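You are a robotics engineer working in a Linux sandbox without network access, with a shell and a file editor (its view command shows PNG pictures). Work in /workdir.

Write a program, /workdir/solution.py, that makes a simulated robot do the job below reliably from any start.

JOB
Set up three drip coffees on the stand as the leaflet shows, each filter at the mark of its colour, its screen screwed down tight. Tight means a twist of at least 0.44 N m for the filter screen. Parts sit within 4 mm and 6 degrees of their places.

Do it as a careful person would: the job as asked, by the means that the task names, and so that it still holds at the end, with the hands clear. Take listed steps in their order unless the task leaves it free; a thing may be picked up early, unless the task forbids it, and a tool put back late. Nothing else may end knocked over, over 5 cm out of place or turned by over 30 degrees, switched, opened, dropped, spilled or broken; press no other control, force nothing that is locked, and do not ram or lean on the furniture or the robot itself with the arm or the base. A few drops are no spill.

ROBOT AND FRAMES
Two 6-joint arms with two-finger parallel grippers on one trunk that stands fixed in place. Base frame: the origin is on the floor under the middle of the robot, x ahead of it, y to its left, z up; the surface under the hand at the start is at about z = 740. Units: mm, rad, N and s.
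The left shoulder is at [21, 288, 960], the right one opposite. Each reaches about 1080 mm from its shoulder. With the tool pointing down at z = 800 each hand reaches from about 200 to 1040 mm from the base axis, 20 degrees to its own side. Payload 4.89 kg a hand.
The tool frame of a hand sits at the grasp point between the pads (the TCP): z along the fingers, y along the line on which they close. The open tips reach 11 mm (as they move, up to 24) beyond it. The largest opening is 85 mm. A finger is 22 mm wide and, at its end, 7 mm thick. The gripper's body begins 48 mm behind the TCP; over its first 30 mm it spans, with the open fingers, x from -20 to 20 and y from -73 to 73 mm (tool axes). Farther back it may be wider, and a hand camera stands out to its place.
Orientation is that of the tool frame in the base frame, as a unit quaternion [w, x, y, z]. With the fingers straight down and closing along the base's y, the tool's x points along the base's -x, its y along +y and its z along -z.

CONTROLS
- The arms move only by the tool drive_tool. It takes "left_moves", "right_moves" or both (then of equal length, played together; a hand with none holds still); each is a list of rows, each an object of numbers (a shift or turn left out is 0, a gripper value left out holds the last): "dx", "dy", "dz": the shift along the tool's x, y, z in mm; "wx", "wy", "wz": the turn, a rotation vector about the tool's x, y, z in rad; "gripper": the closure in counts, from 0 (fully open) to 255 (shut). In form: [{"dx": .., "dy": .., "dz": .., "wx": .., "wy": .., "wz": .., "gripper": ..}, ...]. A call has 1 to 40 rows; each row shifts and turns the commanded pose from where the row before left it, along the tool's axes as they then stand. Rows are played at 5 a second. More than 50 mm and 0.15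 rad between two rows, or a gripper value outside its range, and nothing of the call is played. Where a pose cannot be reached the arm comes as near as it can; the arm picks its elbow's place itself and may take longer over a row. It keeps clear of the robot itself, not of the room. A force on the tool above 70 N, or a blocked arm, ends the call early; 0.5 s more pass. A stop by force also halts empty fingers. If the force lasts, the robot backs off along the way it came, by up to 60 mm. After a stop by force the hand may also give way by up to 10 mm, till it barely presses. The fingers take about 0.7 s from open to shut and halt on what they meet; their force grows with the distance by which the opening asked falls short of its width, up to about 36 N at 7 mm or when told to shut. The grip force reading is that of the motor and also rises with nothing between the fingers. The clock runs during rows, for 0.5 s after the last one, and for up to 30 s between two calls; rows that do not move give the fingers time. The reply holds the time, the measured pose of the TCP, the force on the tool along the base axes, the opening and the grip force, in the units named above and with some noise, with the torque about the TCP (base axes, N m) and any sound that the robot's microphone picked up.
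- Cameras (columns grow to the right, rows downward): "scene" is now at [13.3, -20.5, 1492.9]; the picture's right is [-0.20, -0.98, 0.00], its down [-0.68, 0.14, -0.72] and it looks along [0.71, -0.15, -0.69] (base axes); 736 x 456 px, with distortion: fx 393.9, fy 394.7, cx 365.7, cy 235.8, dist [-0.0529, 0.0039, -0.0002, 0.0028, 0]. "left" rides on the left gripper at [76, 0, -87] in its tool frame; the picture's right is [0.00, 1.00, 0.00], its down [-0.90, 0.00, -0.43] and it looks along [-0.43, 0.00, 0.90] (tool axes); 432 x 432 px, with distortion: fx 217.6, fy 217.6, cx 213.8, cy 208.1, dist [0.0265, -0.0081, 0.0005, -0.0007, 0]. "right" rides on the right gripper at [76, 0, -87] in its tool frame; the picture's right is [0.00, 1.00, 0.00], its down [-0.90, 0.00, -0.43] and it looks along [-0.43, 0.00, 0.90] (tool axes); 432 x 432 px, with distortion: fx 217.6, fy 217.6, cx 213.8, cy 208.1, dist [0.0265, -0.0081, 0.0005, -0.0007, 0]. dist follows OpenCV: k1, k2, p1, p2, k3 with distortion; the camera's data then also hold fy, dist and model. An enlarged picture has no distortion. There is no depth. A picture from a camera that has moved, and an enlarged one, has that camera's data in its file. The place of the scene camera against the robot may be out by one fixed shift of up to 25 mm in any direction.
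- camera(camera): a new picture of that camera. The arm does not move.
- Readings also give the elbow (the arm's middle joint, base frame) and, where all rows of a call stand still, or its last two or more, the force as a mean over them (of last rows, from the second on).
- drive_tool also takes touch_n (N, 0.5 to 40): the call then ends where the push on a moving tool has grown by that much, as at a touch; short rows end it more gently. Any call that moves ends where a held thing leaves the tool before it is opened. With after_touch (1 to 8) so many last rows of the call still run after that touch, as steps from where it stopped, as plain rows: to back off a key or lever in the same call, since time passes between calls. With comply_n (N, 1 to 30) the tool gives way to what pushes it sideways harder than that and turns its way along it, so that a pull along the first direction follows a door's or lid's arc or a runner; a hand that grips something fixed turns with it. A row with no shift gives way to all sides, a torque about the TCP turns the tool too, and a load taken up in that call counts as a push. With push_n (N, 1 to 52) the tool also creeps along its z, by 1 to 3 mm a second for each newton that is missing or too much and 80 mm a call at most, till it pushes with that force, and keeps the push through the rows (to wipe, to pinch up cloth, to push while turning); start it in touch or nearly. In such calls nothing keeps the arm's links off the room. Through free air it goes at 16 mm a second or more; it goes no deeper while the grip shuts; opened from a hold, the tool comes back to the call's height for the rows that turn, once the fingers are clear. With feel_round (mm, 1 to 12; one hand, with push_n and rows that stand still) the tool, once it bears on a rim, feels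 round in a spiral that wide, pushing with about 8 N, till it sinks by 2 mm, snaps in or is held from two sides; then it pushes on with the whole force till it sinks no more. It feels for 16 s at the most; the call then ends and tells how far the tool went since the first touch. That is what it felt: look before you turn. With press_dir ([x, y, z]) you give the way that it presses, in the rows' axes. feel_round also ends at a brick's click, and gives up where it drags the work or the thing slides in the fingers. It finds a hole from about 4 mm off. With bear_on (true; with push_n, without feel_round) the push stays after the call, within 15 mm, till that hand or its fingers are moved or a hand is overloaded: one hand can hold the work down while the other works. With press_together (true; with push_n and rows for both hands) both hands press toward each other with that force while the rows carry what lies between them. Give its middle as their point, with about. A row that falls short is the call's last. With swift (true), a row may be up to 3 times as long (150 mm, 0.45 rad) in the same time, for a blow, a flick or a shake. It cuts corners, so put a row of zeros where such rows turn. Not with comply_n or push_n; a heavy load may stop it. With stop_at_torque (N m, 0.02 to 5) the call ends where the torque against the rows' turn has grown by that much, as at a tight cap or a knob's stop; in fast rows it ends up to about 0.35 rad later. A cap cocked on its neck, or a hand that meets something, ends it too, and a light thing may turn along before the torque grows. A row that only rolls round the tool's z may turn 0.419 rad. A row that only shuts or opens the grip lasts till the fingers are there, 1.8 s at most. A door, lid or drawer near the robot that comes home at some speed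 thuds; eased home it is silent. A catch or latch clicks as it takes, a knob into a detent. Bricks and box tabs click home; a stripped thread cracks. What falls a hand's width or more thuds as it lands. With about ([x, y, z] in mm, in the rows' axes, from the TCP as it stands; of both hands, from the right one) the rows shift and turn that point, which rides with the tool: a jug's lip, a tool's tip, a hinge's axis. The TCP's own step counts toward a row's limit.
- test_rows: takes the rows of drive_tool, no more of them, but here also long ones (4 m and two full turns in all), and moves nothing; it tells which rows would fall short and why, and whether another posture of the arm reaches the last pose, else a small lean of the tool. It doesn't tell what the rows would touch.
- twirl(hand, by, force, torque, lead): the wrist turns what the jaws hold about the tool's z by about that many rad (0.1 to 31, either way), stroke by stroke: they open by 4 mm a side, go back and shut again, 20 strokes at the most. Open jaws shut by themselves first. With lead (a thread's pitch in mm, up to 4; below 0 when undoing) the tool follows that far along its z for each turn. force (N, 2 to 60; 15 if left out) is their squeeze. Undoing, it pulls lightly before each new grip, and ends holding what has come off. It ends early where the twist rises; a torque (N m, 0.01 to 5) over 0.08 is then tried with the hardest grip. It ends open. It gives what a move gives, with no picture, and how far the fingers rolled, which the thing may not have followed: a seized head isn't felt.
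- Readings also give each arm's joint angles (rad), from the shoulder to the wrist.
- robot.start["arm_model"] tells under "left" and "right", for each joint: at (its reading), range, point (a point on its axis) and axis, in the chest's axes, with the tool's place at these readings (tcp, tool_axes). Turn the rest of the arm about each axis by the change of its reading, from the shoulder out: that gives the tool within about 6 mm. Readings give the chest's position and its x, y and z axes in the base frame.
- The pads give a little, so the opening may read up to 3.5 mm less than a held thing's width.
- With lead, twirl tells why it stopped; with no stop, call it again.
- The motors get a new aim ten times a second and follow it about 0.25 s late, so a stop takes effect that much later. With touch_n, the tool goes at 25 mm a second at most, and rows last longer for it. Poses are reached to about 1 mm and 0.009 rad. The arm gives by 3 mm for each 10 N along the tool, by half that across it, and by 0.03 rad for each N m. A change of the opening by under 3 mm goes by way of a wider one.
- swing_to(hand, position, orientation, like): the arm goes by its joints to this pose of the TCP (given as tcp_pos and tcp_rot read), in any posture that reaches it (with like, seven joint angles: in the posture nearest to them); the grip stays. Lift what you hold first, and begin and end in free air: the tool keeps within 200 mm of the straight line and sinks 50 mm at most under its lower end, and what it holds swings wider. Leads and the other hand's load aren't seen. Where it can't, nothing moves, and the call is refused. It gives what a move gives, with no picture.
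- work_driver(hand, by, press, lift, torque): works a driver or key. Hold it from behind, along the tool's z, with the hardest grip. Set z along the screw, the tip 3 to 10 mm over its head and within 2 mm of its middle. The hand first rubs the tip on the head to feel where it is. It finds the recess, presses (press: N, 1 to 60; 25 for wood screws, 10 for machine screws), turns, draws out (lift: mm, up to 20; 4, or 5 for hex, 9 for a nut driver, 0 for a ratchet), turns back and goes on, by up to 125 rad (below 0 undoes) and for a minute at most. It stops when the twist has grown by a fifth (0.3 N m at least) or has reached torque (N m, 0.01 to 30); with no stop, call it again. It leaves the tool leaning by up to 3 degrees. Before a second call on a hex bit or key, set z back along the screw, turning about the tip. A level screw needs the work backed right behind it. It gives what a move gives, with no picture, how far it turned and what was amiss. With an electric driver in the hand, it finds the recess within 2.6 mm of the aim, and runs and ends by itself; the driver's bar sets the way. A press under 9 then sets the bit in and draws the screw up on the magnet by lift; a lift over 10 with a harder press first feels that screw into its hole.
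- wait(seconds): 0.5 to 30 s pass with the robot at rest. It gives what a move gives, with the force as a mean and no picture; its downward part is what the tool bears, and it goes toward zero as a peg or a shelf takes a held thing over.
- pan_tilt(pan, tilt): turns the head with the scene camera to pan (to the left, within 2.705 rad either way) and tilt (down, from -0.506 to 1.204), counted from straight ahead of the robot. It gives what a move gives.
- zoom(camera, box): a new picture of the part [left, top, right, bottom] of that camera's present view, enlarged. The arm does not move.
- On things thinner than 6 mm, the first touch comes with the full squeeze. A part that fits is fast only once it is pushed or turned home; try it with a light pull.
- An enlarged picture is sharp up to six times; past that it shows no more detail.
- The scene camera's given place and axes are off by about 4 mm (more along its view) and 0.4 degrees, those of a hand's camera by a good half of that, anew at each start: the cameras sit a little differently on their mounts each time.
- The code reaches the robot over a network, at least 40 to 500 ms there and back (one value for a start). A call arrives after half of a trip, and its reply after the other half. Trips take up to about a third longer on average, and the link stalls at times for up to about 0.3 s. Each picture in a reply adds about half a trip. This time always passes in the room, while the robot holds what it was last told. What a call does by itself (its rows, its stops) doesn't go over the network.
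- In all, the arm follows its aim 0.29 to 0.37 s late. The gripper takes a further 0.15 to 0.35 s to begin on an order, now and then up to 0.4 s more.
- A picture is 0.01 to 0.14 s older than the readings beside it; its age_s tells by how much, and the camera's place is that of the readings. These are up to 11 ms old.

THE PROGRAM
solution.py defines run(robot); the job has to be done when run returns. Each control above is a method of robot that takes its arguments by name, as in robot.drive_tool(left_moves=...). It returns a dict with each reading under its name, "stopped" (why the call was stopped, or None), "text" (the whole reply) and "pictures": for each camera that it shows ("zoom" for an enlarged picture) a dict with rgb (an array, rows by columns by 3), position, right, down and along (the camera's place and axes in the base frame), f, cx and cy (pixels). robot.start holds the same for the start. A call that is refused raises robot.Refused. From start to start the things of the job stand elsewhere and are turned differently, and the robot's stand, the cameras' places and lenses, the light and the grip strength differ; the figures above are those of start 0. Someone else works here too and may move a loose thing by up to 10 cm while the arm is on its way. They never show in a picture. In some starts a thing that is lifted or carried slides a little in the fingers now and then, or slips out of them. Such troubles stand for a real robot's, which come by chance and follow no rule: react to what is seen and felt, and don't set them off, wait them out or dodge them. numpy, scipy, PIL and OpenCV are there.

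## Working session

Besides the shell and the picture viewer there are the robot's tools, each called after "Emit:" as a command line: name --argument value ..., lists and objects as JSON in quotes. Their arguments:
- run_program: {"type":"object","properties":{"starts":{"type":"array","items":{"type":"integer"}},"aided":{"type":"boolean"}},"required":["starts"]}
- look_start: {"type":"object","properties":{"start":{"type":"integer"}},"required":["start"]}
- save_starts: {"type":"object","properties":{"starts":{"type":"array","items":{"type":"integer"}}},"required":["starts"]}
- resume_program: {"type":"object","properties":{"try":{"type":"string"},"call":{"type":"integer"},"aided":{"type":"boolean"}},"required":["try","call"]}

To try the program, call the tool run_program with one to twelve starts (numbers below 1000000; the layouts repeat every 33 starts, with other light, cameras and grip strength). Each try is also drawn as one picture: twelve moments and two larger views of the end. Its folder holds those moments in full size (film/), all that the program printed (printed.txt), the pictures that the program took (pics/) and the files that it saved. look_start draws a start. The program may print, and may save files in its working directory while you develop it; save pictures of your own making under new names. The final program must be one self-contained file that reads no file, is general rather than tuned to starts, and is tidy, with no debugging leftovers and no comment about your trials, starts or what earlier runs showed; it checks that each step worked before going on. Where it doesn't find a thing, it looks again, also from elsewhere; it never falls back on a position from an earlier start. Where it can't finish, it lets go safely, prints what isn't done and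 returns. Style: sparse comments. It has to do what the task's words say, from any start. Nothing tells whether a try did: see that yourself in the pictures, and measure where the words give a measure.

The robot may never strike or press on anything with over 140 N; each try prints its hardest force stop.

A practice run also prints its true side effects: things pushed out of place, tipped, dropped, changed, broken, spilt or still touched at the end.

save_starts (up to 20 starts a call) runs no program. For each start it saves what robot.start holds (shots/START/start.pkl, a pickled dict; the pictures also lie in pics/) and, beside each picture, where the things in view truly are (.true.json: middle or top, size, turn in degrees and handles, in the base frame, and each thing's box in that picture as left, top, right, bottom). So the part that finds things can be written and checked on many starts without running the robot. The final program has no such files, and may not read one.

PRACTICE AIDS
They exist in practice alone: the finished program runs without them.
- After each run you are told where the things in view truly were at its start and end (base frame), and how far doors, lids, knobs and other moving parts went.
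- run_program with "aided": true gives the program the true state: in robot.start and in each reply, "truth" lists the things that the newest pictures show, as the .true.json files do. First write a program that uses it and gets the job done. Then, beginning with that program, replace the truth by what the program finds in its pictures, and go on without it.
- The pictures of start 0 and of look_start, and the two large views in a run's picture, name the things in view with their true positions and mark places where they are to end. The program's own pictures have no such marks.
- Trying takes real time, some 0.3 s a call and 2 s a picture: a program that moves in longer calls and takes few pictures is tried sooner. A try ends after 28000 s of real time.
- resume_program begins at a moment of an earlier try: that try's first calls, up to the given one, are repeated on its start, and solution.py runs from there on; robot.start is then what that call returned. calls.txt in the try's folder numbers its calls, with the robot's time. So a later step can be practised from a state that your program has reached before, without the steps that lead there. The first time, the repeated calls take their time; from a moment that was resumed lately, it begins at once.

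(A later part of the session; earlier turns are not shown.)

```bash
cd /workdir && cat src/c_vision.py
```

```text
# ---------------------------------------------------------------- vision

class Picture:
    """An enlarged picture, ready for matching: edges by direction, and how much each pixel shows each paint."""
    BINS, FINE = 12, 5

    def __init__(self, shot, mount=np.zeros(6)):
        self.given = np.array(shot['position']), np.stack([shot['right'], shot['down'], shot['along']], 1)
        self.f, self.centre = float(shot['f']), np.array([shot['cx'], shot['cy']])
        self.size = np.array(shot['rgb'].shape[1::-1])
        self.remount(mount)
        rgb = cv2.GaussianBlur(np.asarray(shot['rgb'], np.float32), (0, 0), 0.9)
        self.find_edges(rgb)
        self.find_paints(rgb)

    def remount(self, mount):
        eye, axes = self.given
        self.eye, self.axes = eye + axes @ mount[:3], axes @ turn(mount[3:])

    def find_edges(self, rgb):
        gx, gy = (cv2.Sobel(rgb, cv2.CV_32F, *order) / 8 for order in ((1, 0), (0, 1)))
        channel = np.argmax(gx ** 2 + gy ** 2, -1)[..., None]
        gx, gy = (np.take_along_axis(g, channel, -1)[..., 0] for g in (gx, gy))
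        strength = np.hypot(gx, gy)
        floor = max(1.5, 2.2 * np.percentile(strength, 30))
        edges = cv2.Canny(np.int16(50 * gx), np.int16(50 * gy), 50 * floor, 90 * floor, L2gradient=True)
        v, u = np.nonzero(edges)
        heading = np.arctan2(gy[v, u], gx[v, u])
        self.gaps = np.empty((self.BINS,) + edges.shape, np.uint8)
        for k, gap in enumerate(self.gaps):
            along = np.cos(2 * heading - 2 * np.pi * k / self.BINS) > 0.8
            blank = np.ones(edges.shape, np.uint8)
            blank[v[along], u[along]] = 0
            gap[:] = np.minimum(self.FINE * cv2.distanceTransform(blank, cv2.DIST_L2, 5), 255)
        self.gaps[:, [0, -1]] = self.gaps[:, :, [0, -1]] = 255
        self.edges = np.stack([u, v], 1).astype(float)
        self.tree = cKDTree(self.signature(self.edges, heading))

    @staticmethod
    def signature(pixels, heading):
        return np.c_[pixels, 5 * np.cos(2 * heading), 5 * np.sin(2 * heading)]

    def find_paints(self, rgb):
        r, g, b = np.moveaxis(rgb + 4, -1, 0)
        top = np.maximum(np.maximum(r, g), b)
        vivid = 1 - np.minimum(np.minimum(r, g), b) / top
        maps = {'red': ramp(1 - np.maximum(g, b) / r, 0.4, 0.6),
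                'gold': ramp(1 - b / g, 0.42, 0.58) * ramp(g / r, 0.52, 0.62) * ramp(g / r, 1.05, 0.95),
                'blue': ramp(1 - r / b, 0.3, 0.5) * ramp(g / b, 0.95, 0.8),
                'dark': ramp(top, 150, 100) * ramp(vivid, 0.65, 0.45),
                'milk': ramp(np.minimum(r, g), 120, 175) * ramp(vivid, 0.36, 0.26) * ramp(b / g, 1.04, 0.97),
                'steel': ramp(vivid, 0.45, 0.2),
                'wood': ramp(g / r, 0.86, 0.76) * ramp(g / r, 0.42, 0.52) * ramp(b / g, 1.1, 1.0),
                'bamboo': ramp(vivid, 0.25, 0.35) * ramp(g / r, 0.66, 0.73) * ramp(g / r, 0.97, 0.9),
                'paper': ramp(top, 140, 190) * ramp(vivid, 0.28, 0.18)}
        maps['tint'] = np.max([maps[c] for c in COLOURS], 0)
        self.paints = np.stack([np.uint8(255 * maps[p]) for p in PAINTS])
        self.paints[:, [0, -1]] = self.paints[:, :, [0, -1]] = 0

    def project(self, points):
        local = (points - self.eye) @ self.axes
        return self.centre + self.f * local[..., :2] / np.maximum(local[..., 2:], 1)

    def scale(self, points):
        """Pixels to a millimetre."""
        return self.f / np.maximum((points - self.eye) @ self.axes[:, 2], 1)

    def shows(self, points, border=0):
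        pixels = self.project(points)
        return ((pixels > border) & (pixels < self.size - 1 - border)).all(-1)

    def read(self, maps, layer, x, y):
        """Looks maps up at the slopes x, y from the camera's axis."""
        u, v = (np.clip(self.f * slope + (c + 0.5), 0, n - 1).astype(np.int32)
                for slope, c, n in zip((x, y), self.centre.tolist(), self.size.tolist()))
        return maps.ravel()[(layer * maps.shape[1] + v) * maps.shape[2] + u]

    def batches(self, shape, poses):
        """For like poses: their numbers, middles and axes as the camera sees them, and the model's outline."""
        for group, frames, outline in shape.views(self.eye, poses):
            middles = np.float32((poses[group, :3] - self.eye) @ self.axes).T[..., None]
            frames = np.float32(self.axes.T @ frames).transpose(1, 0, 2)
            for i in range(0, len(group), 400):
                yield group[i:i + 400], middles[:, i:i + 400], frames[:, i:i + 400], outline

    def paint_match(self, shape, poses, colour='tint'):
        match = np.zeros(len(poses))
        for batch, middle, frames, (_, _, spots, paints) in self.batches(shape, poses):
            layer = np.where(paints == PAINTS.index('tint'), PAINTS.index(colour), paints)
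            x, y, z = middle + frames @ np.float32(spots.T)
            match[batch] = self.read(self.paints, layer, x / z, y / z).sum(1) / (255 * max(1, len(spots)))
        return match

    def edge_match(self, shape, poses, slack):
        match = np.zeros(len(poses))
        for batch, middle, frames, (points, tangents, _, _) in self.batches(shape, poses):
            (x, y, z), (dx, dy, dz) = middle + frames @ np.float32(points.T), frames @ np.float32(tangents.T)
            x, y = x / z, y / z
            layer = np.rint(np.arctan2(dx - x * dz, y * dz - dy) * (self.BINS / np.pi)).astype(np.int32)
            gap = self.read(self.gaps, layer % self.BINS, x, y) / (self.FINE * (1.2 + slack * self.f / middle[2]))
            match[batch] = np.maximum(0, 1 - gap * gap).mean(1)
        return match

    def pull(self, points, tangents, slack):
        """The picture's edges nearest to a model's: their places, normals and weights."""
        pixels = self.project(points)
        along = self.project(points + 0.1 * tangents) - pixels
        heading = np.arctan2(along[:, 0], -along[:, 1])
        gap, nearest = self.tree.query(self.signature(pixels, heading))
        weight = 1 / (1 + (gap / (1.2 + slack * self.scale(points))) ** 2) ** 2
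        return self.edges[nearest], np.stack([np.cos(heading), np.sin(heading)], 1), weight

    def fit(self, shape, pose, prior, spread, slacks=(2.5, 1.5, 1.0, 0.6, 0.4, 0.3, 0.3)):
        """Slides a model onto the edges. spread is how far each figure of the pose may be from the prior."""
        pose = pose.copy()
        for slack in slacks:
            _, (frame,), (points, tangents, _, _) = next(shape.views(self.eye, pose[None]))
            arms = points @ frame.T
            targets, normals, weight = self.pull(pose[:3] + arms, tangents @ frame.T, slack)
            pixels = self.project(pose[:3] + arms)
            slope = np.stack([dot(self.project(pose[:3] + arms + 0.01 * e) - pixels, normals) / 0.01
                              for e in np.eye(3)], 1)
            pose += robust_step(np.c_[slope, np.cross(arms, slope)], dot(targets - pixels, normals), weight,
                                prior - pose, spread)
        return pose

    def best_fit(self, shape, poses, prior, spread, colour='tint', tries=5, slack=3.0):
        """Fits from the most likely of the poses, then from around the best; gives its score and pose."""
        def rate(poses, slack):
            return self.edge_match(shape, poses, slack) - 0.012 * (((poses - prior) / spread) ** 2).sum(1)

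        rng = np.random.default_rng(0)
        jitter = np.minimum(spread, (1.5, 1.5, 1.5, 0.06, 0.06, 0.01))
        fits = []
        for stage in range(2):
            order = np.argsort(-rate(poses, slack))[:tries]
            fits += [self.fit(shape, poses[i], prior, spread, np.geomspace(0.8 * slack, 0.3, 6)) for i in order]
            scores = rate(np.array(fits), 0.5)
            best = fits[np.argmax(scores)]
            poses, slack = best + jitter * rng.normal(size=(600, 6)), 1.0
        return scores.max() * np.sqrt(self.paint_match(shape, best[None], colour)[0]), best


def robust_step(slope, miss, weight, to_prior, spread):
    weighted = slope.T * weight / 4
    return np.linalg.solve(weighted @ slope + np.diag(spread ** -2), weighted @ miss + to_prior / spread ** 2)


def tilts(most):
    """Tilts about a sixth of a radian apart."""
    return np.concatenate([np.zeros((1, 3))] + [ring(0.17 * k, 0, 6 * k) for k in range(1, most + 1)])


def combine(places, turns):
    return np.c_[np.repeat(places, len(turns), 0), np.tile(turns, (len(places), 1))]


def peaks(poses, scores, apart, count):
    """Groups of good poses, best first, that lie apart from each other."""
    order = np.argsort(-scores)[:4000]
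    for _ in range(count):
        if not len(order):
            return
        near = norm(poses[order, :2] - poses[order[0], :2]) < apart
        yield poses[order[near][:40]]
        order = order[~near]


RESTING = np.array([50, 50, 3, 0.25, 0.25, 1e-3])
FLAT = np.array([50, 50, 1e-2, 1e-5, 1e-5, 1.0])


def find_parts(picture, shape, colour, area):
    """(score, pose) of likely parts of one kind that stand on the given points of the table."""
    places = np.c_[area, np.full(len(area), TABLE + 5 + shape.height / 2)]
    places = places[picture.shows(places, 0.7 * shape.radius * picture.scale(places)[:, None])]
    upright = combine(places, tilts(0))
    paint = picture.paint_match(shape, upright, colour)
    upright, paint = upright[paint > 0.35], paint[paint > 0.35]
    rough = np.sqrt(paint) * picture.edge_match(shape, upright, 4.0)
    poses = combine(upright[np.argsort(-rough)[:500], :3], tilts(2))
    scores = picture.edge_match(shape, poses, 2.5) * np.sqrt(picture.paint_match(shape, poses, colour))
    return [picture.best_fit(shape, group, group[0] * (1, 1, 1, 0, 0, 0), RESTING, colour, tries=2)
            for group in peaks(poses[scores > 0.4], scores[scores > 0.4], 25, 3 if shape in TINTED else 6)]


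def find_rigid(picture, shape, xs, ys, z, degrees, slack, spread=FLAT):
    """(score, pose) of the likeliest places of a stand, board, leaflet or table; best first."""
    poses = combine(grid(xs, ys, [z]), grid([0], [0], np.radians(degrees)))
    paint = picture.paint_match(shape, poses)
    poses, paint = poses[np.argsort(-paint)[:15000]], np.sort(paint)[::-1][:15000]
    found = [picture.best_fit(shape, group, group[0], spread, tries=3, slack=slack)
             for group in peaks(poses, paint * picture.edge_match(shape, poses, slack), 4 * slack, 5)]
    return sorted(found, key=lambda entry: -entry[0])


def calibrate(pictures, stand):
    """How a hand's camera sits on its mount, and the stand's pose, from views of the stand."""
    points, tangents = STAND.outline[:2]
    matches = []
    for picture in pictures:
        near = np.arange(-45, 46, 5)
        score, pose = find_rigid(picture, STAND, stand[0] + near, stand[1] + near, stand[2],
                                 np.degrees(stand[5]) + np.arange(-4, 5, 2), 5.0, np.array([50, 50, 4, 0, 0, 1]) + 1e-5)[0]
        if score > 0.35:
            stand = np.r_[pose[:2], stand[2:5], pose[5]]
            matches.append((picture, picture.pull(pose[:3] + points @ spin(pose[5]).T, tangents @ spin(pose[5]).T, 0.6)))
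    if len(matches) < 2:
        raise Trouble('the hand camera does not see the stand')

    def misses(x):
        out = [x[:6] / (3, 3, 4, 0.005, 0.005, 0.005)]
        for picture, (targets, normals, weight) in matches:
            picture.remount(x[:6])
            pixels = picture.project((x[6], x[7], stand[2]) + points @ spin(x[8]).T)
            out.append(np.sqrt(weight) * dot(targets - pixels, normals))
        return np.concatenate(out)

    x = least_squares(misses, np.r_[np.zeros(6), stand[[0, 1, 5]]], loss='soft_l1', x_scale='jac').x
    return x[:6], np.r_[x[6:8], stand[2:5], x[8]]
```

```bash
cd /workdir && cat src/d_arm.py src/e_plan.py
```

```text
# ---------------------------------------------------------------- the arm and the room

SIDES = {'left': -1.0, 'right': 1.0}
ARM_BASE = np.array([60.0, -420.0, 960.0])
WRIST = 242.0
ROLL_LIMIT = np.radians(170)
CAMERA = np.array([76.0, 0.0, -87.0])
CAMERA_AXES = np.array([[0, -0.903, -0.43], [1, 0, 0], [0, -0.43, 0.903]])
PARKED = {'left': np.array([330.0, 430.0, 1000.0]), 'right': np.array([300.0, -520.0, 1000.0])}
ROOMY = 25.0


def tool(heading, lean=0.0):
    """Fingers down with the camera toward the heading; lean tips the fingers that way and the camera up."""
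    return spin(heading) @ turn(np.multiply.outer(lean, (0, -1.0, 0))) @ np.diag([1.0, -1.0, -1.0])


def tip_length(opening):
    return np.sqrt(57.5 ** 2 - (opening / 2 - 5.5) ** 2) - 33


@lru_cache(maxsize=None)
def hand_balls(opening):
    """The hand as balls (x, y, z, radius) in the tool frame."""
    y, tip = opening / 2, tip_length(opening)
    upper, lower = np.array([55 + opening / 12, -63.5 - 0.28 * opening]), np.array([y + 25.7, tip - 51])
    finger = [(8, y + 3.5, tip - back, 3.5) for back in (3, 14, 25, 35)] + [
        (4, y + 10, tip - 11, 4), (4, y + 10, tip - 22, 4), (6, y + 15, tip - 38, 8),
        (12, y + 7.7, tip - 44.5, 7.5), (13, y / 2 + 10.5, tip / 2 - 61, 6.5),
        (9, *lower, 7), (9, *(lower + upper) / 2, 8), (9, *upper, 8)]
    body = [(0, 14, -84, 24), (0, -14, -84, 24), (0, 0, -108, 40), (0, 0, -145, 42), (0, 0, -190, 45),
            (82, 0, -100, 27), (55, 0, -118, 14)] + [(-38, side, z, 15) for side in (-8, 8) for z in (-78, -100)]
    return np.array([(i * x, j * y, z, r) for x, y, z, r in finger for i in (-1, 1) for j in (-1, 1)] + body)


def posture(side, position, rotation):
    """For tool poses: the reach to spare, the wrist's roll, and the arm as balls."""
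    mirror = np.array([1, SIDES[side], 1])
    x, y, z = (rotation[..., i] * mirror for i in range(3))
    wrist = position * mirror - WRIST * z - ARM_BASE
    heading = np.arctan2(wrist[..., 1], wrist[..., 0]) - np.arcsin(134 / np.maximum(norm(wrist[..., :2]), 135))
    across = np.stack([-np.sin(heading), np.cos(heading), 0 * heading], -1)
    link = unit(np.cross(z, across))
    end = wrist - 100 * link - 134 * across
    span = norm(end)[..., None]
    along = (425 ** 2 - 392 ** 2 + span ** 2) / (2 * span)
    elbow = along * unit(end) + np.sqrt(np.maximum(425 ** 2 - along ** 2, 0)) * np.cross(unit(end), across)
    centres = np.stack([wrist, wrist - 20 * z, wrist - 50 * link] + [end + d * across for d in (-10, 45, 100, 150)]
                       + [end + t * (elbow - end) + 7 * across for t in (0.15, 0.3, 0.45, 0.6, 0.8, 1)], -2)
    balls = np.concatenate([(centres + ARM_BASE) * mirror, np.full(centres.shape[:-1] + (1,), 47.0)], -1)
    spare = np.where(np.abs(dot(z, across)) < 0.945, 817 - span[..., 0], -1)
    return spare, np.arctan2(dot(link, y), -dot(link, x)), balls


def place_balls(balls, position, rotation):
    centres = position[..., None, :] + balls[:, :3] @ np.swapaxes(rotation, -1, -2)
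    return np.concatenate([centres, np.broadcast_to(balls[:, 3:], centres.shape[:-1] + (1,))], -1)


def load_balls(shape, middle, axis):
    rings = [ring(r, z - shape.height / 2, 12) for r, low, high in shape.blocks for z in (low, high)]
    points = middle + np.concatenate(rings) @ swing(UP, axis).T
    return np.c_[points, np.zeros(len(points))]


class Part:
    def __init__(self, shape, colour, pose):
        self.shape, self.colour, self.pose, self.well = shape, colour, pose, None

    def __str__(self):
        return f'{self.colour} {self.shape.name}' if self.shape in TINTED else self.shape.name


class Room:
    """What is known of the table and all on it."""

    def __init__(self):
        self.stand = self.leaflet = self.table = None
        self.boards, self.parts, self.marks = [], [], []
        self.other_arm = np.zeros((0, 4))

    def loose(self):
        return [part for part in self.parts if part.well is None]

    def stack(self, well):
        return sorted((part for part in self.parts if part.well == well), key=lambda part: part.pose[2])

    def wells(self, stand=None):
        stand = self.stand if stand is None else stand
        return stand[..., None, :3] + WELLS @ np.swapaxes(spin(stand[..., 5]), -1, -2)

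    def solids(self, skip, flat_things):
        """(middle, axes, half sizes, is round, allowance). Low flat things are known well and allow more."""
        def box(pose, middle, size, allowance=0, pitch=0.0):
            axes = spin(pose[5])
            return pose[:3] + axes @ middle, axes @ turn((0, pitch, 0)), np.array(size) / 2, False, allowance

        yield box(self.table, (550, 1150, 400), (800, 1000, 2400))
        yield box(self.table, (650, 600, 620), (320, 320, 760))
        yield box(self.leaflet, (110, 0, 112), (80, 426, 305), pitch=np.radians(30))
        if flat_things:
            yield box(self.table, (0, 0, -100), (3000, 3000, 200), 12)
            yield box(self.stand, (0, 0, 0), (270, 110, 24), 6)
        for board in self.boards:
            yield box(board, (0, 0, 0), (260, 330, 8), 7 * flat_things)
            for y in (-162, 162):
                yield box(board, (0, y, 3), (260, 8, 14), 3 * flat_things)
        for part in self.parts:
            if part not in skip:
                axes = swing(UP, axis_of(part.pose))
                for r, low, high in part.shape.blocks:
                    yield (part.pose[:3] + axes[:, 2] * (low + high - part.shape.height) / 2, axes,
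                           np.array([r, r, (high - low) / 2]), True, 0)

    def clearance(self, balls, skip=(), flat_things=True):
        """The least gap between each set of balls and the things of the room, up to ROOMY."""
        x, y, z, radius = flat = np.ascontiguousarray(balls.reshape(-1, 4).T, np.float32)
        gap = np.full(len(x), ROOMY, np.float32)
        for middle, axes, half, is_round, allowance in self.solids(skip, flat_things):
            (cx, cy, cz), (ex, ey, ez) = middle.tolist(), (np.abs(axes) @ half + ROOMY).tolist()
            near = np.flatnonzero((np.abs(y - cy) < ey + radius) & (np.abs(z - cz) < ez + radius)
                                  & (np.abs(x - cx) < ex + radius))
            if len(near):
                local = np.abs((flat[:3, near].T - middle) @ axes)
                if is_round:
                    local[:, 0], local[:, 1] = norm(local[:, :2]), 0
                over = local - half
                distance = norm(np.maximum(over, 0)) + np.minimum(over.max(1), 0)
                gap[near] = np.minimum(gap[near], distance - radius[near] + allowance)
        for bx, by, bz, size in self.other_arm.tolist():
            gap = np.minimum(gap, np.sqrt((x - bx) ** 2 + (y - by) ** 2 + (z - bz) ** 2) - radius - size)
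        return gap.reshape(balls.shape[:-1]).min(-1)

    def judge(self, side, position, rotation, balls, skip=()):
        """For tool poses: the reach to spare, the wrist's roll and the clearance of hand and arm."""
        spare, roll, arm = posture(side, position, rotation)
        spare = np.where(np.abs(roll) < ROLL_LIMIT, spare, -1)
        gap, able = np.full(spare.shape, -ROOMY), spare > 0
        if able.any():
            hand = place_balls(balls, position[able], rotation[able])
            gap[able] = self.clearance(np.concatenate([hand, arm[able]], -2), skip)
        return spare, roll, gap

    def route(self, side, start, goal, balls, skip=()):
        """Tool poses from start to goal that rise clear of everything on the way, or None."""
        (p0, r0), (p1, r1) = start, goal
        x, y, z, w = Rotation.from_matrix(r1 @ r0.T).as_quat(canonical=True)
        twist = 2 * np.arctan2(z, w)
        rest = turn_vector(spin(-twist) @ r1 @ r0.T)
        floor = 12 + max([TABLE + 30] + [part.pose[2] + part.shape.height / 2 + 6
                                         for part in self.loose() if part not in skip])
        low = max(p[2] - (place_balls(balls, p, r) @ (0, 0, 1, -1)).min() for p, r in (start, goal))
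        lowest = floor + low if norm(p1[:2] - p0[:2]) > 90 else 0
        base = ARM_BASE * (1, SIDES[side], 1)
        best = None
        for pull, rise in sorted(grid([0, 50, 130, 260], [0, 25, 60, 110, 180]).tolist(), key=sum):
            corners = [np.r_[(p + pull * unit((base - p) * (1, 1, 0)))[:2], max(p[2], lowest, min(p0[2], p1[2])) + rise]
                       for p in (p0, p1)]
            for angle in (twist, twist - np.copysign(2 * np.pi, twist)):
                steps = int(max(norm(corners[1] - corners[0]) / 40, (abs(angle) + norm(rest)) / 0.14)) + 1
                up, down = (int(np.ceil(norm(a - b) / 30)) for a, b in zip(corners, (p0, p1)))
                positions = np.concatenate([np.linspace(p0, corners[0], up, endpoint=False),
                                            np.linspace(*corners, steps, endpoint=False),
                                            np.linspace(corners[1], p1, down + 1)])
                t = np.clip((np.arange(len(positions)) - up) / steps, 0, 1)
                rotations = spin(t * angle) @ turn(np.outer(t, rest)) @ r0
                spare, roll, _ = posture(side, positions, rotations)
                if (spare[1:].min() < 2 or np.abs(np.diff(roll)).max() > 1
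                        or np.abs(roll[1:]).max() > max(ROLL_LIMIT, abs(roll[0]))):
                    continue
                fine = [np.concatenate([a, (a[1:] + a[:-1]) / 2]) for a in (positions, rotations)]
                gap = self.clearance(arm_balls(side, *fine, balls), skip)
                wanted = np.minimum(gap[0] + 0.3 * norm(fine[0] - p0), gap[len(t) - 1] + 0.3 * norm(fine[0] - p1))
                short = (np.minimum(wanted - 2, 16) - gap).max()
                if short <= 0:
                    return positions, rotations
                if gap.min() >= min(6, gap[0], gap[len(t) - 1]) and (best is None or short < best[0]):
                    best = short, (positions, rotations)


def arm_balls(side, position, rotation, balls):
    return np.concatenate([place_balls(balls, position, rotation), posture(side, position, rotation)[2]], -2)


class Hand:
    def __init__(self, robot, side, readings):
        self.robot, self.side, self.readings = robot, side, readings
        self.lens, self.mount = robot.start['pictures'][side], np.zeros(6)
        self.span, self.part, self.held = 85.0, None, None

    def read(self, name):
        return self.readings[f'{self.side}_{name}']

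    @property
    def position(self):
        return np.array(self.read('tcp_pos'), float)

    @property
    def rotation(self):
        return Rotation.from_quat(np.roll(self.read('tcp_rot'), -1)).as_matrix()

    def balls(self):
        own = hand_balls(self.span)
        return np.concatenate([own, load_balls(self.part.shape, *self.held)]) if self.part else own

    def drive(self, rows, **options):
        """Plays rows; gives the reason if they were stopped."""
        for first in range(0, len(rows), 40):
            self.readings.update(self.robot.drive_tool(**{self.side + '_moves': rows[first:first + 40]}, **options))
            if self.readings['stopped']:
                break
        return self.readings['stopped']

    def follow(self, positions, rotations, **options):
        shifts = apply(rotations[:-1].transpose(0, 2, 1), np.diff(positions, axis=0))
        turns = turn_vector(rotations[:-1].transpose(0, 2, 1) @ rotations[1:])
        rows = [dict(zip(('dx', 'dy', 'dz', 'wx', 'wy', 'wz'), row)) for row in np.c_[shifts, turns].tolist()]
        return self.drive(rows + [{'dz': 0.0}] * (not options), **options)

    def move(self, position, rotation=None, step=25.0, **options):
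        start = self.rotation
        change = np.zeros(3) if rotation is None else turn_vector(rotation @ start.T)
        count = int(max(norm(position - self.position) / step, norm(change) / 0.12)) + 2
        return self.follow(np.linspace(self.position, position, count),
                           turn(np.linspace(0 * change, change, count)) @ start, **options)

    def glide(self, position, rotation=None, step=25.0):
        if self.move(position, rotation, step):
            raise Trouble(f'the {self.side} hand was stopped')

    def feel(self, position, force=4.0):
        """Goes slowly toward a position; tells whether it touched something."""
        return bool(self.move(position, step=3.5, touch_n=force))

    def aim(self, point, target):
        """Brings a point of the tool frame right over a target; the last bit goes by the wrist, which is finer."""
        for _ in range(5):
            position, rotation = self.position, self.rotation
            miss = (target - position - rotation @ point) * (1, 1, 0)
            if norm(miss) < 0.35:
                return
            if norm(miss) > 1.4:
                self.glide(position + miss)
                continue
            lever = rotation @ (point + (0, 0, WRIST))
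            tilted = turn(np.cross(lever, miss - UP * (miss @ lever) / lever[2]) / (lever @ lever)) @ rotation
            self.glide(position + WRIST * (tilted - rotation)[:, 2], tilted)

    def ease(self):
        """Draws back until the fingertips press no more."""
        for _ in range(6):
            push = -(self.read('ft_force') @ self.rotation[:, 2])
            if push < 2.5:
                return
            self.drive([{'dz': -0.15 * push}] * 2 + [{'dz': 0.0}])

    def open(self, span):
        if span != self.span:
            self.drive([{'gripper': int(np.clip(3 * (85.3 - span), 0, 255)) if span < 85 else 0}])
        self.span, self.part = span, None

    def close(self, width):
        """Shuts the fingers; tells whether they hold something that wide."""
        self.drive([{'gripper': 255}])
        self.span = width
        return self.holds()

    def holds(self):
        return -4.5 < self.read('opening') - self.span < 2.5

    def picture(self, point, radius):
        """An enlarged picture of all within a radius of the point."""
        x, y, z = ((point - self.position) @ self.rotation - CAMERA) @ CAMERA_AXES
        z, size = max(z, 50), np.array(self.lens['rgb'].shape[1::-1])
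        half = np.clip(self.lens['f'] * radius * norm(np.array([x, y, z])) / z ** 2, 36, size.min() / 2)
        centre = np.clip((self.lens['cx'], self.lens['cy']) + self.lens['f'] * np.array([x, y]) / z, half, size - half)
        box = [int(v) for v in np.r_[centre - half, centre + half]]
        reply = self.robot.zoom(camera=self.side, box=box)
        return Picture(reply['pictures']['zoom'], self.mount)


# ---------------------------------------------------------------- planning

# Width where it is held, opening to take it, height of the fingertips over its foot.
GRIPS = {GLASS: (56, 74, 42), SAUCER: (80, 85, 6), CUP: (56, 74, 25), SCREEN: (16, 36, 30.5), LID: (18, 38, 24)}
# Height of each part's foot in the stack; the screen's is where it meets the thread.
SEATS = {GLASS: TABLE + 12, SAUCER: TABLE + 77, CUP: TABLE + 87, SCREEN: TABLE + 110, LID: TABLE + 131}
THREAD = 5.0
LEANS = np.radians([0, 10, 20, 30, 38, 45, 52, 58])
HEADINGS = np.radians(np.arange(0, 360, 15))
BACK = 65.0
NEVER = 1e3


def grip_offset(shape, lean):
    """The middle of a held part in the tool frame."""
    width, _, height = GRIPS[shape]
    x = -9 * min(1, lean / 0.8)
    rise = shape.height / 2 - height - (x + 11) * np.sin(lean)
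    return np.array([x, 0, tip_length(width)]) + rise * tool(0, lean)[2]


def grip_pose(shape, pose, heading, lean):
    rotation = swing(UP, axis_of(pose)) @ tool(heading, lean)
    return pose[:3] - rotation @ grip_offset(shape, lean), rotation


@lru_cache(maxsize=None)
def lookout(shape, lean):
    """From where a part is set down to where the camera sees its seat past it, for heading 0."""
    rotation, middle = tool(0, lean), grip_offset(shape, lean)

    def bearing(points):
        return np.arctan2(CAMERA[0] - points[:, 0], points[:, 2] - CAMERA[2])

    hidden = bearing(load_balls(shape, middle, rotation[2])).min()
    for back in range(0, 200, 5):
        shift = np.array([-back, 0, shape.height + 22])
        seat = middle + (ring(31, (27 if shape is SCREEN else 8) - shape.height / 2, 12) - shift) @ rotation
        if bearing(seat).max() < hidden:
            break
    return shift


def strain(spare, roll, gap):
    cost = 40 / (np.maximum(gap, 0) + 1) + 30 / (np.maximum(spare, 0) + 2) + 2 * ramp(np.abs(roll), 2.5, 3)
    return np.where((gap < 2.5) | (spare < 3), NEVER, cost)


def grip_costs(room, side, shape, pose, skip, placing):
    """Cost and wrist roll, by lean and heading, of taking a part at a pose or of setting it down there."""
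    stops = []
    for lean in LEANS:
        position, rotation = grip_pose(shape, pose, HEADINGS, lean)
        above = spin(HEADINGS) @ lookout(shape, lean) if placing else 30 * UP
        stops.append([position, position - BACK / 2 * rotation[..., 2], position - BACK * rotation[..., 2],
                      position + (42 if placing else 15) * UP, position + above])
    rotations = swing(UP, axis_of(pose)) @ np.array([tool(HEADINGS, lean) for lean in LEANS])
    stops = np.swapaxes(stops, 0, 1)
    width, opening, _ = GRIPS[shape]
    spare, roll, gap = room.judge(side, stops, np.broadcast_to(rotations, stops.shape + (3,)),
                                  hand_balls(min(opening, width + 10) if placing else opening), skip)
    spare[1:] += 15 * (spare[1:] > 3)
    return strain(spare.min(0), roll[0], gap.min(0)), roll[0]


def transfers(take, give):
    """(cost, lean, heading to take, heading to give) of the best ways from one pose to another."""
    (take_cost, take_roll), (give_cost, give_roll) = take, give
    rolled, lean = np.abs(take_roll[:, :, None] - give_roll[:, None]), LEANS[:, None, None]
    cost = (take_cost[:, :, None] + give_cost[:, None] + 5 * lean + rolled * (0.2 + lean)
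            + NEVER * ((lean > 0.3) & (rolled > 2.6)))
    best = zip(*np.unravel_index(np.argsort(cost, axis=None)[:6], cost.shape))
    return [(cost[i, j, k], LEANS[i], HEADINGS[j], HEADINGS[k]) for i, j, k in best if cost[i, j, k] < NEVER]


def free_spots(room, part, near):
    """Poses of a part on flat, free places of the table and boards, the handiest first."""
    places = room.table[:3] + grid(np.arange(70, 380, 25), np.arange(-500, 501, 25), [0])
    radius, flat = part.shape.radius, np.ones(len(places), bool)
    for board in room.boards:
        outside = (np.abs((places - board[:3]) @ spin(board[5]))[:, :2] - (130, 165)).max(1)
        flat &= np.abs(outside + 4) > radius + 14
        places[outside < 0, 2] = TABLE + 8
    gap = np.min([norm(places[:, :2] - other.pose[:2]) - other.shape.radius for other in room.parts]
                 + [(np.abs((places - room.stand[:3]) @ spin(room.stand[5]))[:, :2] - (135, 55)).max(1),
                    -((places - room.leaflet[:3]) @ spin(room.leaflet[5]))[:, 0]], 0) - radius
    cost = norm(places[:, :2] - near) - 4 * np.minimum(gap, 60)
    poses = combine(places + UP * part.shape.height / 2, tilts(0))
    return [group[0] for group in peaks(poses[flat & (gap > 22)], -cost[flat & (gap > 22)], 70, 8)]


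HOLD_HEIGHT = SEATS[CUP] + 33
KNOB_HEIGHT = SEATS[SCREEN] + 28.5 + tip_length(16)
DISC_HEIGHT = SEATS[SCREEN] - THREAD + 2 + tip_length(16)


def longest_run(flags):
    edges = np.flatnonzero(np.diff(np.r_[0, flags, 0])).reshape(-1, 2)
    return edges[np.argmax(np.diff(edges))] if len(edges) else (0, 0)


def screwing_plan(room, well, skip=()):
    """(cost, turning side, holding side, holder's pose, headings of a stroke, heading to tighten from) or None."""
    cup = room.stack(well)[2]
    skip, plans = [*skip, *room.stack(well)[2:]], []
    for turner, holder in (('left', 'right'), ('right', 'left')):
        toward = ARM_BASE * (1, SIDES[turner], 1) - cup.pose[:3]
        headings = np.arctan2(toward[1], toward[0]) + np.radians(np.arange(180, -181, -10))
        places = np.array([[np.r_[cup.pose[:2], z]] * len(headings)
                           for z in (DISC_HEIGHT, KNOB_HEIGHT - THREAD, KNOB_HEIGHT + 20)])
        turned = np.array([tool(headings)] * 3)
        reach = room.judge(turner, places, turned, hand_balls(24), skip)[0].min(0).max()
        if reach < 3:
            continue
        rotations = np.concatenate([tool(HEADINGS, np.radians(lean)) for lean in (-70, -75, -65)])
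        stops = np.r_[cup.pose[:2], HOLD_HEIGHT] - np.multiply.outer((5, 35, 70), rotations[..., 2])
        spare, roll, gap = room.judge(holder, stops, np.array([rotations] * 3), hand_balls(72), skip)
        costs = strain(spare.min(0), roll[0], gap.min(0))
        for i in np.argsort(costs)[:8]:
            if costs[i] >= NEVER:
                break
            balls = arm_balls(holder, stops[0, i], rotations[i], hand_balls(56))
            room.other_arm = balls[balls[:, 3] > 5]
            spare, _, gap = room.judge(turner, places, turned, hand_balls(20), skip)
            room.other_arm = balls[:0]
            first, last = longest_run((spare.min(0) > 0) & (gap[1:].min(0) > 8))
            windows = [(min(gap[0, k:k + 8].min(), 15), k) for k in range(first, last - 7)]
            if windows and max(windows)[0] > 2:
                deep_gap, k = max(windows)
                cost = costs[i] + 40 / (deep_gap + 1) + 60 / (reach + 2) + 40 / (last - first)
                plans.append((cost, turner, holder, (stops[0, i], rotations[i]), headings[[first, last - 1]],
                              headings[k]))
    return min(plans, key=lambda plan: plan[0], default=None)


def wells_in_reach(room, stands, spare):
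    """Whether, for these poses of the stand, an upright hand gets above every screen."""
    places = room.wells(stands) * (1, 1, 0) + UP * (KNOB_HEIGHT + 20)
    upright = np.broadcast_to(tool(0), places.shape + (3,))
    return np.max([posture(side, places, upright)[0] for side in SIDES], 0).min(-1) > spare


def stand_move(room, skip=()):
    """The nearest pose of the stand with all wells in reach, to which the way is free; or None."""
    moves = grid(np.arange(-150, 21, 6), np.arange(-90, 91, 6), [0], [0], [0], np.radians(np.arange(-60, 61, 4)))
    moves = moves[wells_in_reach(room, room.stand + moves, 12)]
    moves = moves[np.argsort(norm(moves[:, :2]) + 150 * np.abs(moves[:, 5]))]
    rim = np.concatenate([join(line_edges(rectangle(0, 0, 270, 110, z), 12))[0] for z in (-6, 12)])
    balls = np.c_[rim, np.zeros(len(rim))]
    room.other_arm = balls[:0]
    least = min(8, room.clearance(place_balls(balls, room.stand[:3], spin(room.stand[5])), skip, False) - 1)
    for batch in np.array_split(moves, len(moves) // 100 + 1):
        way = room.stand + np.multiply.outer((0.25, 0.5, 0.75, 1), batch)
        swept = place_balls(balls, way[..., :3], spin(way[..., 5]))
        free = (room.clearance(swept, skip, False).min(0) > least) & (swept[-1, ..., 0].min(-1) > room.table[0] + 15)
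        if free.any():
            return room.stand + batch[np.argmax(free)]
    return None
```

```bash
cd /workdir && sed -n 1,330p src/f_job.py
```

```text
# ---------------------------------------------------------------- the job

STEPS = (GLASS, SAUCER, CUP, SCREEN, LID)
LOOSE = np.array([15, 15, 6, 0.3, 0.3, 1e-3])
STANDING = np.array([6, 6, 0.7, 0.01, 0.01, 1e-3])
SURE = 0.42
TIGHT = 0.53


class Job:
    def __init__(self, robot):
        self.robot, self.room = robot, Room()
        readings = dict(robot.start)
        self.hands = {side: Hand(robot, side, readings) for side in SIDES}
        self.scene_shift = np.zeros(3)
        self.tight = set()

    # ---- getting about

    def other(self, hand):
        return next(other for other in self.hands.values() if other is not hand)

    def travel(self, hand, position, rotation, skip=(), alone=True):
        other = self.other(hand)
        if alone:
            self.park(other)
        balls = arm_balls(other.side, other.position, other.rotation, other.balls())
        self.room.other_arm = balls[balls[:, 3] > 5]
        path = self.room.route(hand.side, (hand.position, hand.rotation), (position, rotation), hand.balls(), skip)
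        self.room.other_arm = balls[:0]
        if path is None:
            raise Trouble(f'no free way for the {hand.side} hand')
        if hand.follow(*path):
            raise Trouble(f'the {hand.side} hand was stopped on its way')
        if norm(hand.position - position) > 4 or norm(turn_vector(rotation @ hand.rotation.T)) > 0.02:
            hand.glide(position, rotation)
        if norm(hand.position - position) > 8:
            raise Trouble(f'the {hand.side} hand did not get there')

    def park(self, hand):
        if norm(hand.position - PARKED[hand.side]) < 15:
            return
        if self.room.table is None:
            hand.glide(PARKED[hand.side], tool(np.pi), 40)
        else:
            self.travel(hand, PARKED[hand.side], tool(np.pi), alone=False)

    def viewpoints(self, hand, point, distance):
        """Poses from which a hand's camera looks at a point, with their costs and wrist rolls."""
        rotations = np.concatenate([tool(HEADINGS, lean) for lean in LEANS[:6]])
        positions = point - rotations @ (CAMERA + distance * CAMERA_AXES[:, 2])
        spare, roll, gap = self.room.judge(hand.side, positions, rotations, hand.balls())
        return positions, rotations, strain(spare, roll, gap - 15) + 6 * np.repeat(LEANS[:6], len(HEADINGS)), roll

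    # ---- seeing

    def overview(self):
        """The whole table from the head, then its thirds enlarged."""
        for hand in self.hands.values():
            self.park(hand)
        self.robot.pan_tilt(pan=0.0, tilt=0.72)
        lens, pictures = self.robot.start['pictures']['scene'], []
        size = np.array(lens['rgb'].shape[1::-1])
        for u, v, width in ((0.07, -0.04, 0.73), (-0.26, 0, 0.35), (0.08, 0, 0.35), (0.42, 0, 0.35)):
            centre, half = (lens['cx'], lens['cy']) + lens['f'] * np.array([u, v]), lens['f'] * width * size / size[0]
            box = [int(x) for x in np.r_[np.maximum(centre - half, 0), np.minimum(centre + half, size)]]
            pictures.append(Picture(self.robot.zoom(camera='scene', box=box)['pictures']['zoom']))
        return pictures

    def survey(self):
        """Finds the stand, the furniture and the loose parts with the head camera."""
        room, pictures = self.room, self.overview()
        wide, thirds = pictures[0], pictures[1:]

        def correct():
            for picture in pictures:
                picture.remount(np.r_[self.scene_shift @ picture.given[1], 0, 0, 0])

        correct()
        xs, ys, height = np.arange(560, 1100, 8), np.arange(-700, 500, 8), TABLE + 12
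        for picture in thirds[1], thirds[0], thirds[2]:
            score, stand = find_rigid(picture, STAND, xs, ys[picture.shows(grid([830], ys, [height]), 30)], height,
                                      np.arange(0, 360, 5), 6.0, FLAT + (0, 0, 15 * (room.stand is None), 0, 0, 0))[0]
            if score > SURE:
                break
        if room.stand is None:
            if score < SURE:
                raise Trouble('the stand is not to be seen')
            self.scene_shift[2] = height - stand[2]
            correct()
            room.stand = np.r_[stand[:2], height, stand[3:]]
            self.read_marks(picture)
        elif score > SURE and norm(room.wells(stand) - room.wells()).max() > 10:
            self.stand_moved(stand)
        room.table = find_rigid(wide, TABLE_TOP, np.arange(500, 760, 6), np.arange(-350, 150, 6), TABLE,
                                np.arange(-6, 7, 1.5), 6.0)[0][1]
        room.leaflet = find_rigid(wide, LEAFLET, np.arange(850, 1250, 10), np.arange(-500, 300, 10), TABLE,
                                  np.arange(-42, 43, 3), 8.0)[0][1]
        found = [find_rigid(wide, BOARD, xs, room.table[1] + side * np.arange(80, 480, 8), TABLE + 4,
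                            np.arange(-45, 46, 3), 7.0)[0] for side in (1, -1)]
        room.boards = [pose for score, pose in found if score > 0.3]
        self.note_parts(thirds, room.table[:2] + (340, 0), 800)

    def read_marks(self, picture):
        stand = self.room.stand
        u, v = np.int32(picture.project(stand[:3] + np.array(MARKS) @ spin(stand[5]).T) + 0.5).T
        shares = picture.paints[:len(COLOURS), v, u].mean(1).T
        self.room.marks = [COLOURS[i] for i in linear_sum_assignment(-shares)[1]]

    def stand_moved(self, stand):
        room = self.room
        for part in room.parts:
            if part.well is not None:
                part.pose[:3] = stand[:3] + spin(stand[5] - room.stand[5]) @ (part.pose[:3] - room.stand[:3])
        room.stand = stand

    def missing(self):
        """(shape, colour) of each part that is still needed and has no known place."""
        wanted = [(shape, colour if shape in TINTED else 'tint') for shape in STEPS for colour in COLOURS]
        for part in self.room.parts + [hand.part for hand in self.hands.values() if hand.part]:
            wanted.remove((part.shape, part.colour))
        return wanted

    def note_parts(self, pictures, centre, radius):
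        """Looks for loose parts round a point of the table, and brings their places up to date."""
        room = self.room
        area = room.table[:2] + grid(np.arange(15, 640, 4), np.arange(-585, 586, 4))
        card = (area - room.leaflet[:2]) @ spin(room.leaflet[5])[:2, :2]
        stand = np.abs((area - room.stand[:2]) @ spin(room.stand[5])[:2, :2])
        area = area[(norm(area - centre) < radius) & ~((card[:, 0] > -15) & (np.abs(card[:, 1]) < 225))
                    & (stand > (140, 60)).any(1)]
        near = [part for part in room.loose() if norm(part.pose[:2] - centre) < radius + 110]
        kinds = list(dict.fromkeys([(part.shape, part.colour) for part in near] + self.missing()))
        sights = [(score, kind, pose) for picture in pictures for kind in kinds
                  for score, pose in find_parts(picture, *kind, area) if score > SURE]
        taken = []
        for _, kind, pose in sorted(sights, key=lambda sight: -sight[0]):
            room_for = self.missing().count(kind) + sum((part.shape, part.colour) == kind for part in near)
            if (sum(other == kind for other, _ in taken) < room_for
                    and all(norm(pose[:2] - place[:2]) > 0.7 * (kind[0].radius + other[0].radius) for other, place in taken)):
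                taken.append((kind, pose))
        for kind in kinds:
            known = [part for part in near if (part.shape, part.colour) == kind]
            poses = [pose for other, pose in taken if other == kind]
            cost = np.array([[min(norm(pose[:2] - part.pose[:2]), 300) for part in known]
                             + [130] * self.missing().count(kind) for pose in poses])
            for i, j in zip(*linear_sum_assignment(cost)) if poses else ():
                if j >= len(known):
                    room.parts.append(Part(*kind, poses[i]))
                elif cost[i, j] < 130:
                    known[j].pose = poses[i]

    def search(self):
        """Looks over the table with the hand cameras for parts that the head does not see."""
        for x, y in grid([150, 400], [-400, -130, 130, 400]):
            if not self.missing():
                return
            hand, point = self.hands['left' if y > 0 else 'right'], self.room.table[:3] + (x, y, 20)
            positions, rotations, costs, _ = self.viewpoints(hand, point, 340)
            if costs.min() < NEVER:
                self.travel(hand, positions[np.argmin(costs)], rotations[np.argmin(costs)])
                self.note_parts([hand.picture(point, 230)], point[:2], 230)

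    def calibrate(self):
        """Each hand looks at the stand from several sides; that also shows how far off the head camera is."""
        room, stands = self.room, []
        for hand in self.hands.values():
            pictures = []
            for wish, distance in ((0, 330), (1.3, 230), (2.6, 330), (-1.5, 260)):
                positions, rotations, costs, roll = self.viewpoints(hand, room.stand[:3], distance)
                best = np.argmin(costs + 8 * np.abs(roll - wish))
                if costs[best] < NEVER:
                    self.travel(hand, positions[best], rotations[best])
                    pictures.append(hand.picture(room.stand[:3], 165))
            hand.mount, stand = calibrate(pictures, room.stand)
            stands.append(stand)
        shift = np.mean(stands, 0)[:3] - room.stand[:3]
        self.scene_shift += shift
        room.stand = np.mean(stands, 0)
        for pose in [room.table, room.leaflet] + room.boards + [part.pose for part in room.parts]:
            pose[:3] += shift

    def measure(self, hand, part, pose, spread=LOOSE, reach=9):
        """(score, pose) of a part that is near the given pose, from a close picture."""
        shape = part.shape
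        picture = hand.picture(pose[:3], np.hypot(shape.radius, shape.height / 2) + reach + 3)
        near = np.arange(-reach, reach + 1, 3)
        poses = combine(pose[:3] + grid(near, near, near[np.abs(near) < spread[2]]),
                        pose[3:] + tilts(2 if spread[3] > 0.1 else 0))
        return picture.best_fit(shape, poses, pose, spread, part.colour, tries=8)

    def sight_stand(self, hand):
        room = self.room
        picture = hand.picture(room.stand[:3], 165)
        near = np.arange(-12, 13, 3)
        score, pose = find_rigid(picture, STAND, room.stand[0] + near, room.stand[1] + near, room.stand[2],
                                 np.degrees(room.stand[5]) + np.arange(-4, 5, 2), 3.0)[0]
        if score < 0.3:
            raise Trouble('the stand is not where it was')
        self.stand_moved(pose)

    # ---- taking and setting down

    def pick(self, hand, part, heading, lean):
        """Takes a part and lifts it. Gives False if a closer look calls for another plan."""
        room, shape = self.room, part.shape
        width, opening, tips = GRIPS[shape]
        position, rotation = grip_pose(shape, part.pose, heading, lean)
        hand.open(opening)
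        self.travel(hand, position - BACK * rotation[:, 2], rotation)
        expected = part.pose.copy()
        if part.pose[2] < TABLE + 50:
            self.note_parts([hand.picture(part.pose[:3], 170)], part.pose[:2], 150)
        if norm(part.pose[:2] - expected[:2]) > 25:
            return False
        score, pose = self.measure(hand, part, part.pose)
        if score < 0.35:
            room.parts.remove(part)
            raise Trouble(f'the {part} is not where it was')
        part.pose = pose
        position, rotation = grip_pose(shape, pose, heading, lean)
        stops = position - np.outer((0, BACK / 2, BACK), rotation[:, 2])
        spare, _, gap = room.judge(hand.side, stops, np.array([rotation] * 3), hand_balls(opening), [part])
        if spare.min() < 2 or gap.min() < 2:
            return False
        above = position - min(BACK, (shape.height - tips + 6) / np.cos(lean)) * rotation[:, 2]
        hand.glide(above, rotation)
        if shape is SAUCER:
            hand.aim(np.zeros(3), above)
        if hand.feel(hand.position + (position - above), 5) or not hand.close(width):
            hand.open(opening)
            hand.glide(hand.position - BACK * rotation[:, 2])
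            raise Trouble(f'the fingers missed the {part}')
        room.parts.remove(part)
        middle = (pose[:3] - hand.position) @ hand.rotation
        hand.part, hand.held = part, (middle * (1, 0, 1), unit(axis_of(pose) @ hand.rotation * (1, 0, 1)))
        hand.glide(hand.position + 30 * UP, step=12)
        if not hand.holds():
            raise Trouble(f'the {part} slipped out')
        return True

    def inspect(self, hand):
        """Sees how the part sits in the fingers."""
        middle, axis = hand.held
        position, rotation = hand.position, hand.rotation
        score, pose = self.measure(hand, hand.part, pose_of(position + rotation @ middle, rotation @ axis),
                                   np.array([8, 8, 10, 0.3, 0.3, 1e-3]))
        if not hand.holds():
            raise Trouble(f'the {hand.part} slipped out')
        if score > 0.25:
            hand.held = (pose[:3] - position) @ rotation, axis_of(pose) @ rotation

    def seat(self, shape, well):
        """The pose that a part is to have on its stack."""
        stack = self.room.stack(well)
        under = self.room.wells()[well] if not stack else stack[min(len(stack), 3) - 1].pose
        return pose_of(np.r_[under[:2], SEATS[shape] + shape.height / 2])

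    def sight_seat(self, hand, well):
        """Looks past the held part at what it is to stand on."""
        stack = self.room.stack(well)[:3]
        if not stack:
            return self.sight_stand(hand)
        score, pose = self.measure(hand, stack[-1], stack[-1].pose * (1, 1, 1, 0, 0, 0), STANDING)
        if score < 0.3:
            raise Trouble(f'the {stack[-1]} is not on its place any more')
        stack[-1].pose[:2] = pose[:2]

    def place(self, hand, heading, lean, goal, well=None):
        """Sets the held part down at a pose: on a well's stack, or on a free spot."""
        room, part = self.room, hand.part
        shape, half = part.shape, part.shape.height / 2
        position, rotation = grip_pose(shape, goal, heading, lean)
        self.travel(hand, position + spin(heading) @ lookout(shape, lean), rotation)
        if well is None:
            self.note_parts([hand.picture(goal[:3], 150)], goal[:2], 130)
            if any(norm(other.pose[:2] - goal[:2]) < other.shape.radius + shape.radius + 10 for other in room.parts):
                raise Trouble('the free spot is taken')
            rim = goal[2] - half + 3
        else:
            self.sight_seat(hand, well)
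            goal = self.seat(shape, well)
            rim = max([TABLE + 24] + [under.pose[2] + under.shape.height / 2 for under in room.stack(well)])
        target = goal[:3] - half * UP
        self.travel(hand, grip_pose(shape, goal, heading, lean)[0] + (rim - target[2] + 15) * UP, rotation)
        for nudge in np.r_[np.zeros((2, 3)), ring(1.0, 0, 4)]:
            self.inspect(hand)
            middle, axis = hand.held
            foot, rotation = middle - half * axis, swing(hand.rotation @ axis, UP) @ hand.rotation
            position = np.r_[(target + nudge)[:2], rim + 4] - rotation @ foot
            hand.glide(position, rotation, 12)
            hand.aim(foot, target + nudge)
            touched = hand.feel(hand.position - (rim + 9 - target[2]) * UP)
            if not hand.holds():
                raise Trouble(f'the {part} slipped out')
            if touched and (hand.position + hand.rotation @ foot - target)[2] < (2 if well is not None else 9):
                break
            hand.glide(position + 11 * UP, step=12)
        else:
            raise Trouble(f'the {part} does not go home')
        part.pose = pose_of(hand.position + hand.rotation @ middle)
        room.parts.append(part)
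        hand.open(min(85, hand.span + 10))
        hand.glide(hand.position - BACK * hand.rotation[:, 2], step=18)
        self.check(hand, part, goal, well)

    def check(self, hand, part, goal, well):
        score, pose = self.measure(hand, part, part.pose)
        if score < 0.25:
            self.room.parts.remove(part)
            raise Trouble(f'the {part} is not where it was set down')
        part.pose = pose
        if well is not None:
            ray = pose[:3] - hand.position - hand.rotation @ CAMERA
            seated = pose[:3] + ray * (goal[2] - pose[2]) / ray[2]
            if norm(seated - goal[:3]) > 3 or pose[2] > goal[2] + 3 or angle_between(axis_of(pose), UP) > 5:
                raise Trouble(f'the {part} does not sit right')
            part.pose, part.well = pose_of(seated), well

    def carry(self, part, plans, goal, well=None):
        """Follows the first of the (cost, side, lean, heading, heading) plans that has a free way."""
        for _, side, lean, take, give in plans:
            (p0, r0), (p1, r1) = grip_pose(part.shape, part.pose, take, lean), grip_pose(part.shape, goal, give, lean)
            balls = np.r_[hand_balls(GRIPS[part.shape][0]),
                          load_balls(part.shape, grip_offset(part.shape, lean), tool(0, lean)[2])]
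            if self.room.route(side, (p0 + 30 * UP, r0), (p1 + spin(give) @ lookout(part.shape, lean), r1), balls, [part]):
                if self.pick(self.hands[side], part, take, lean):
                    self.place(self.hands[side], give, lean, goal, well)
                return
```

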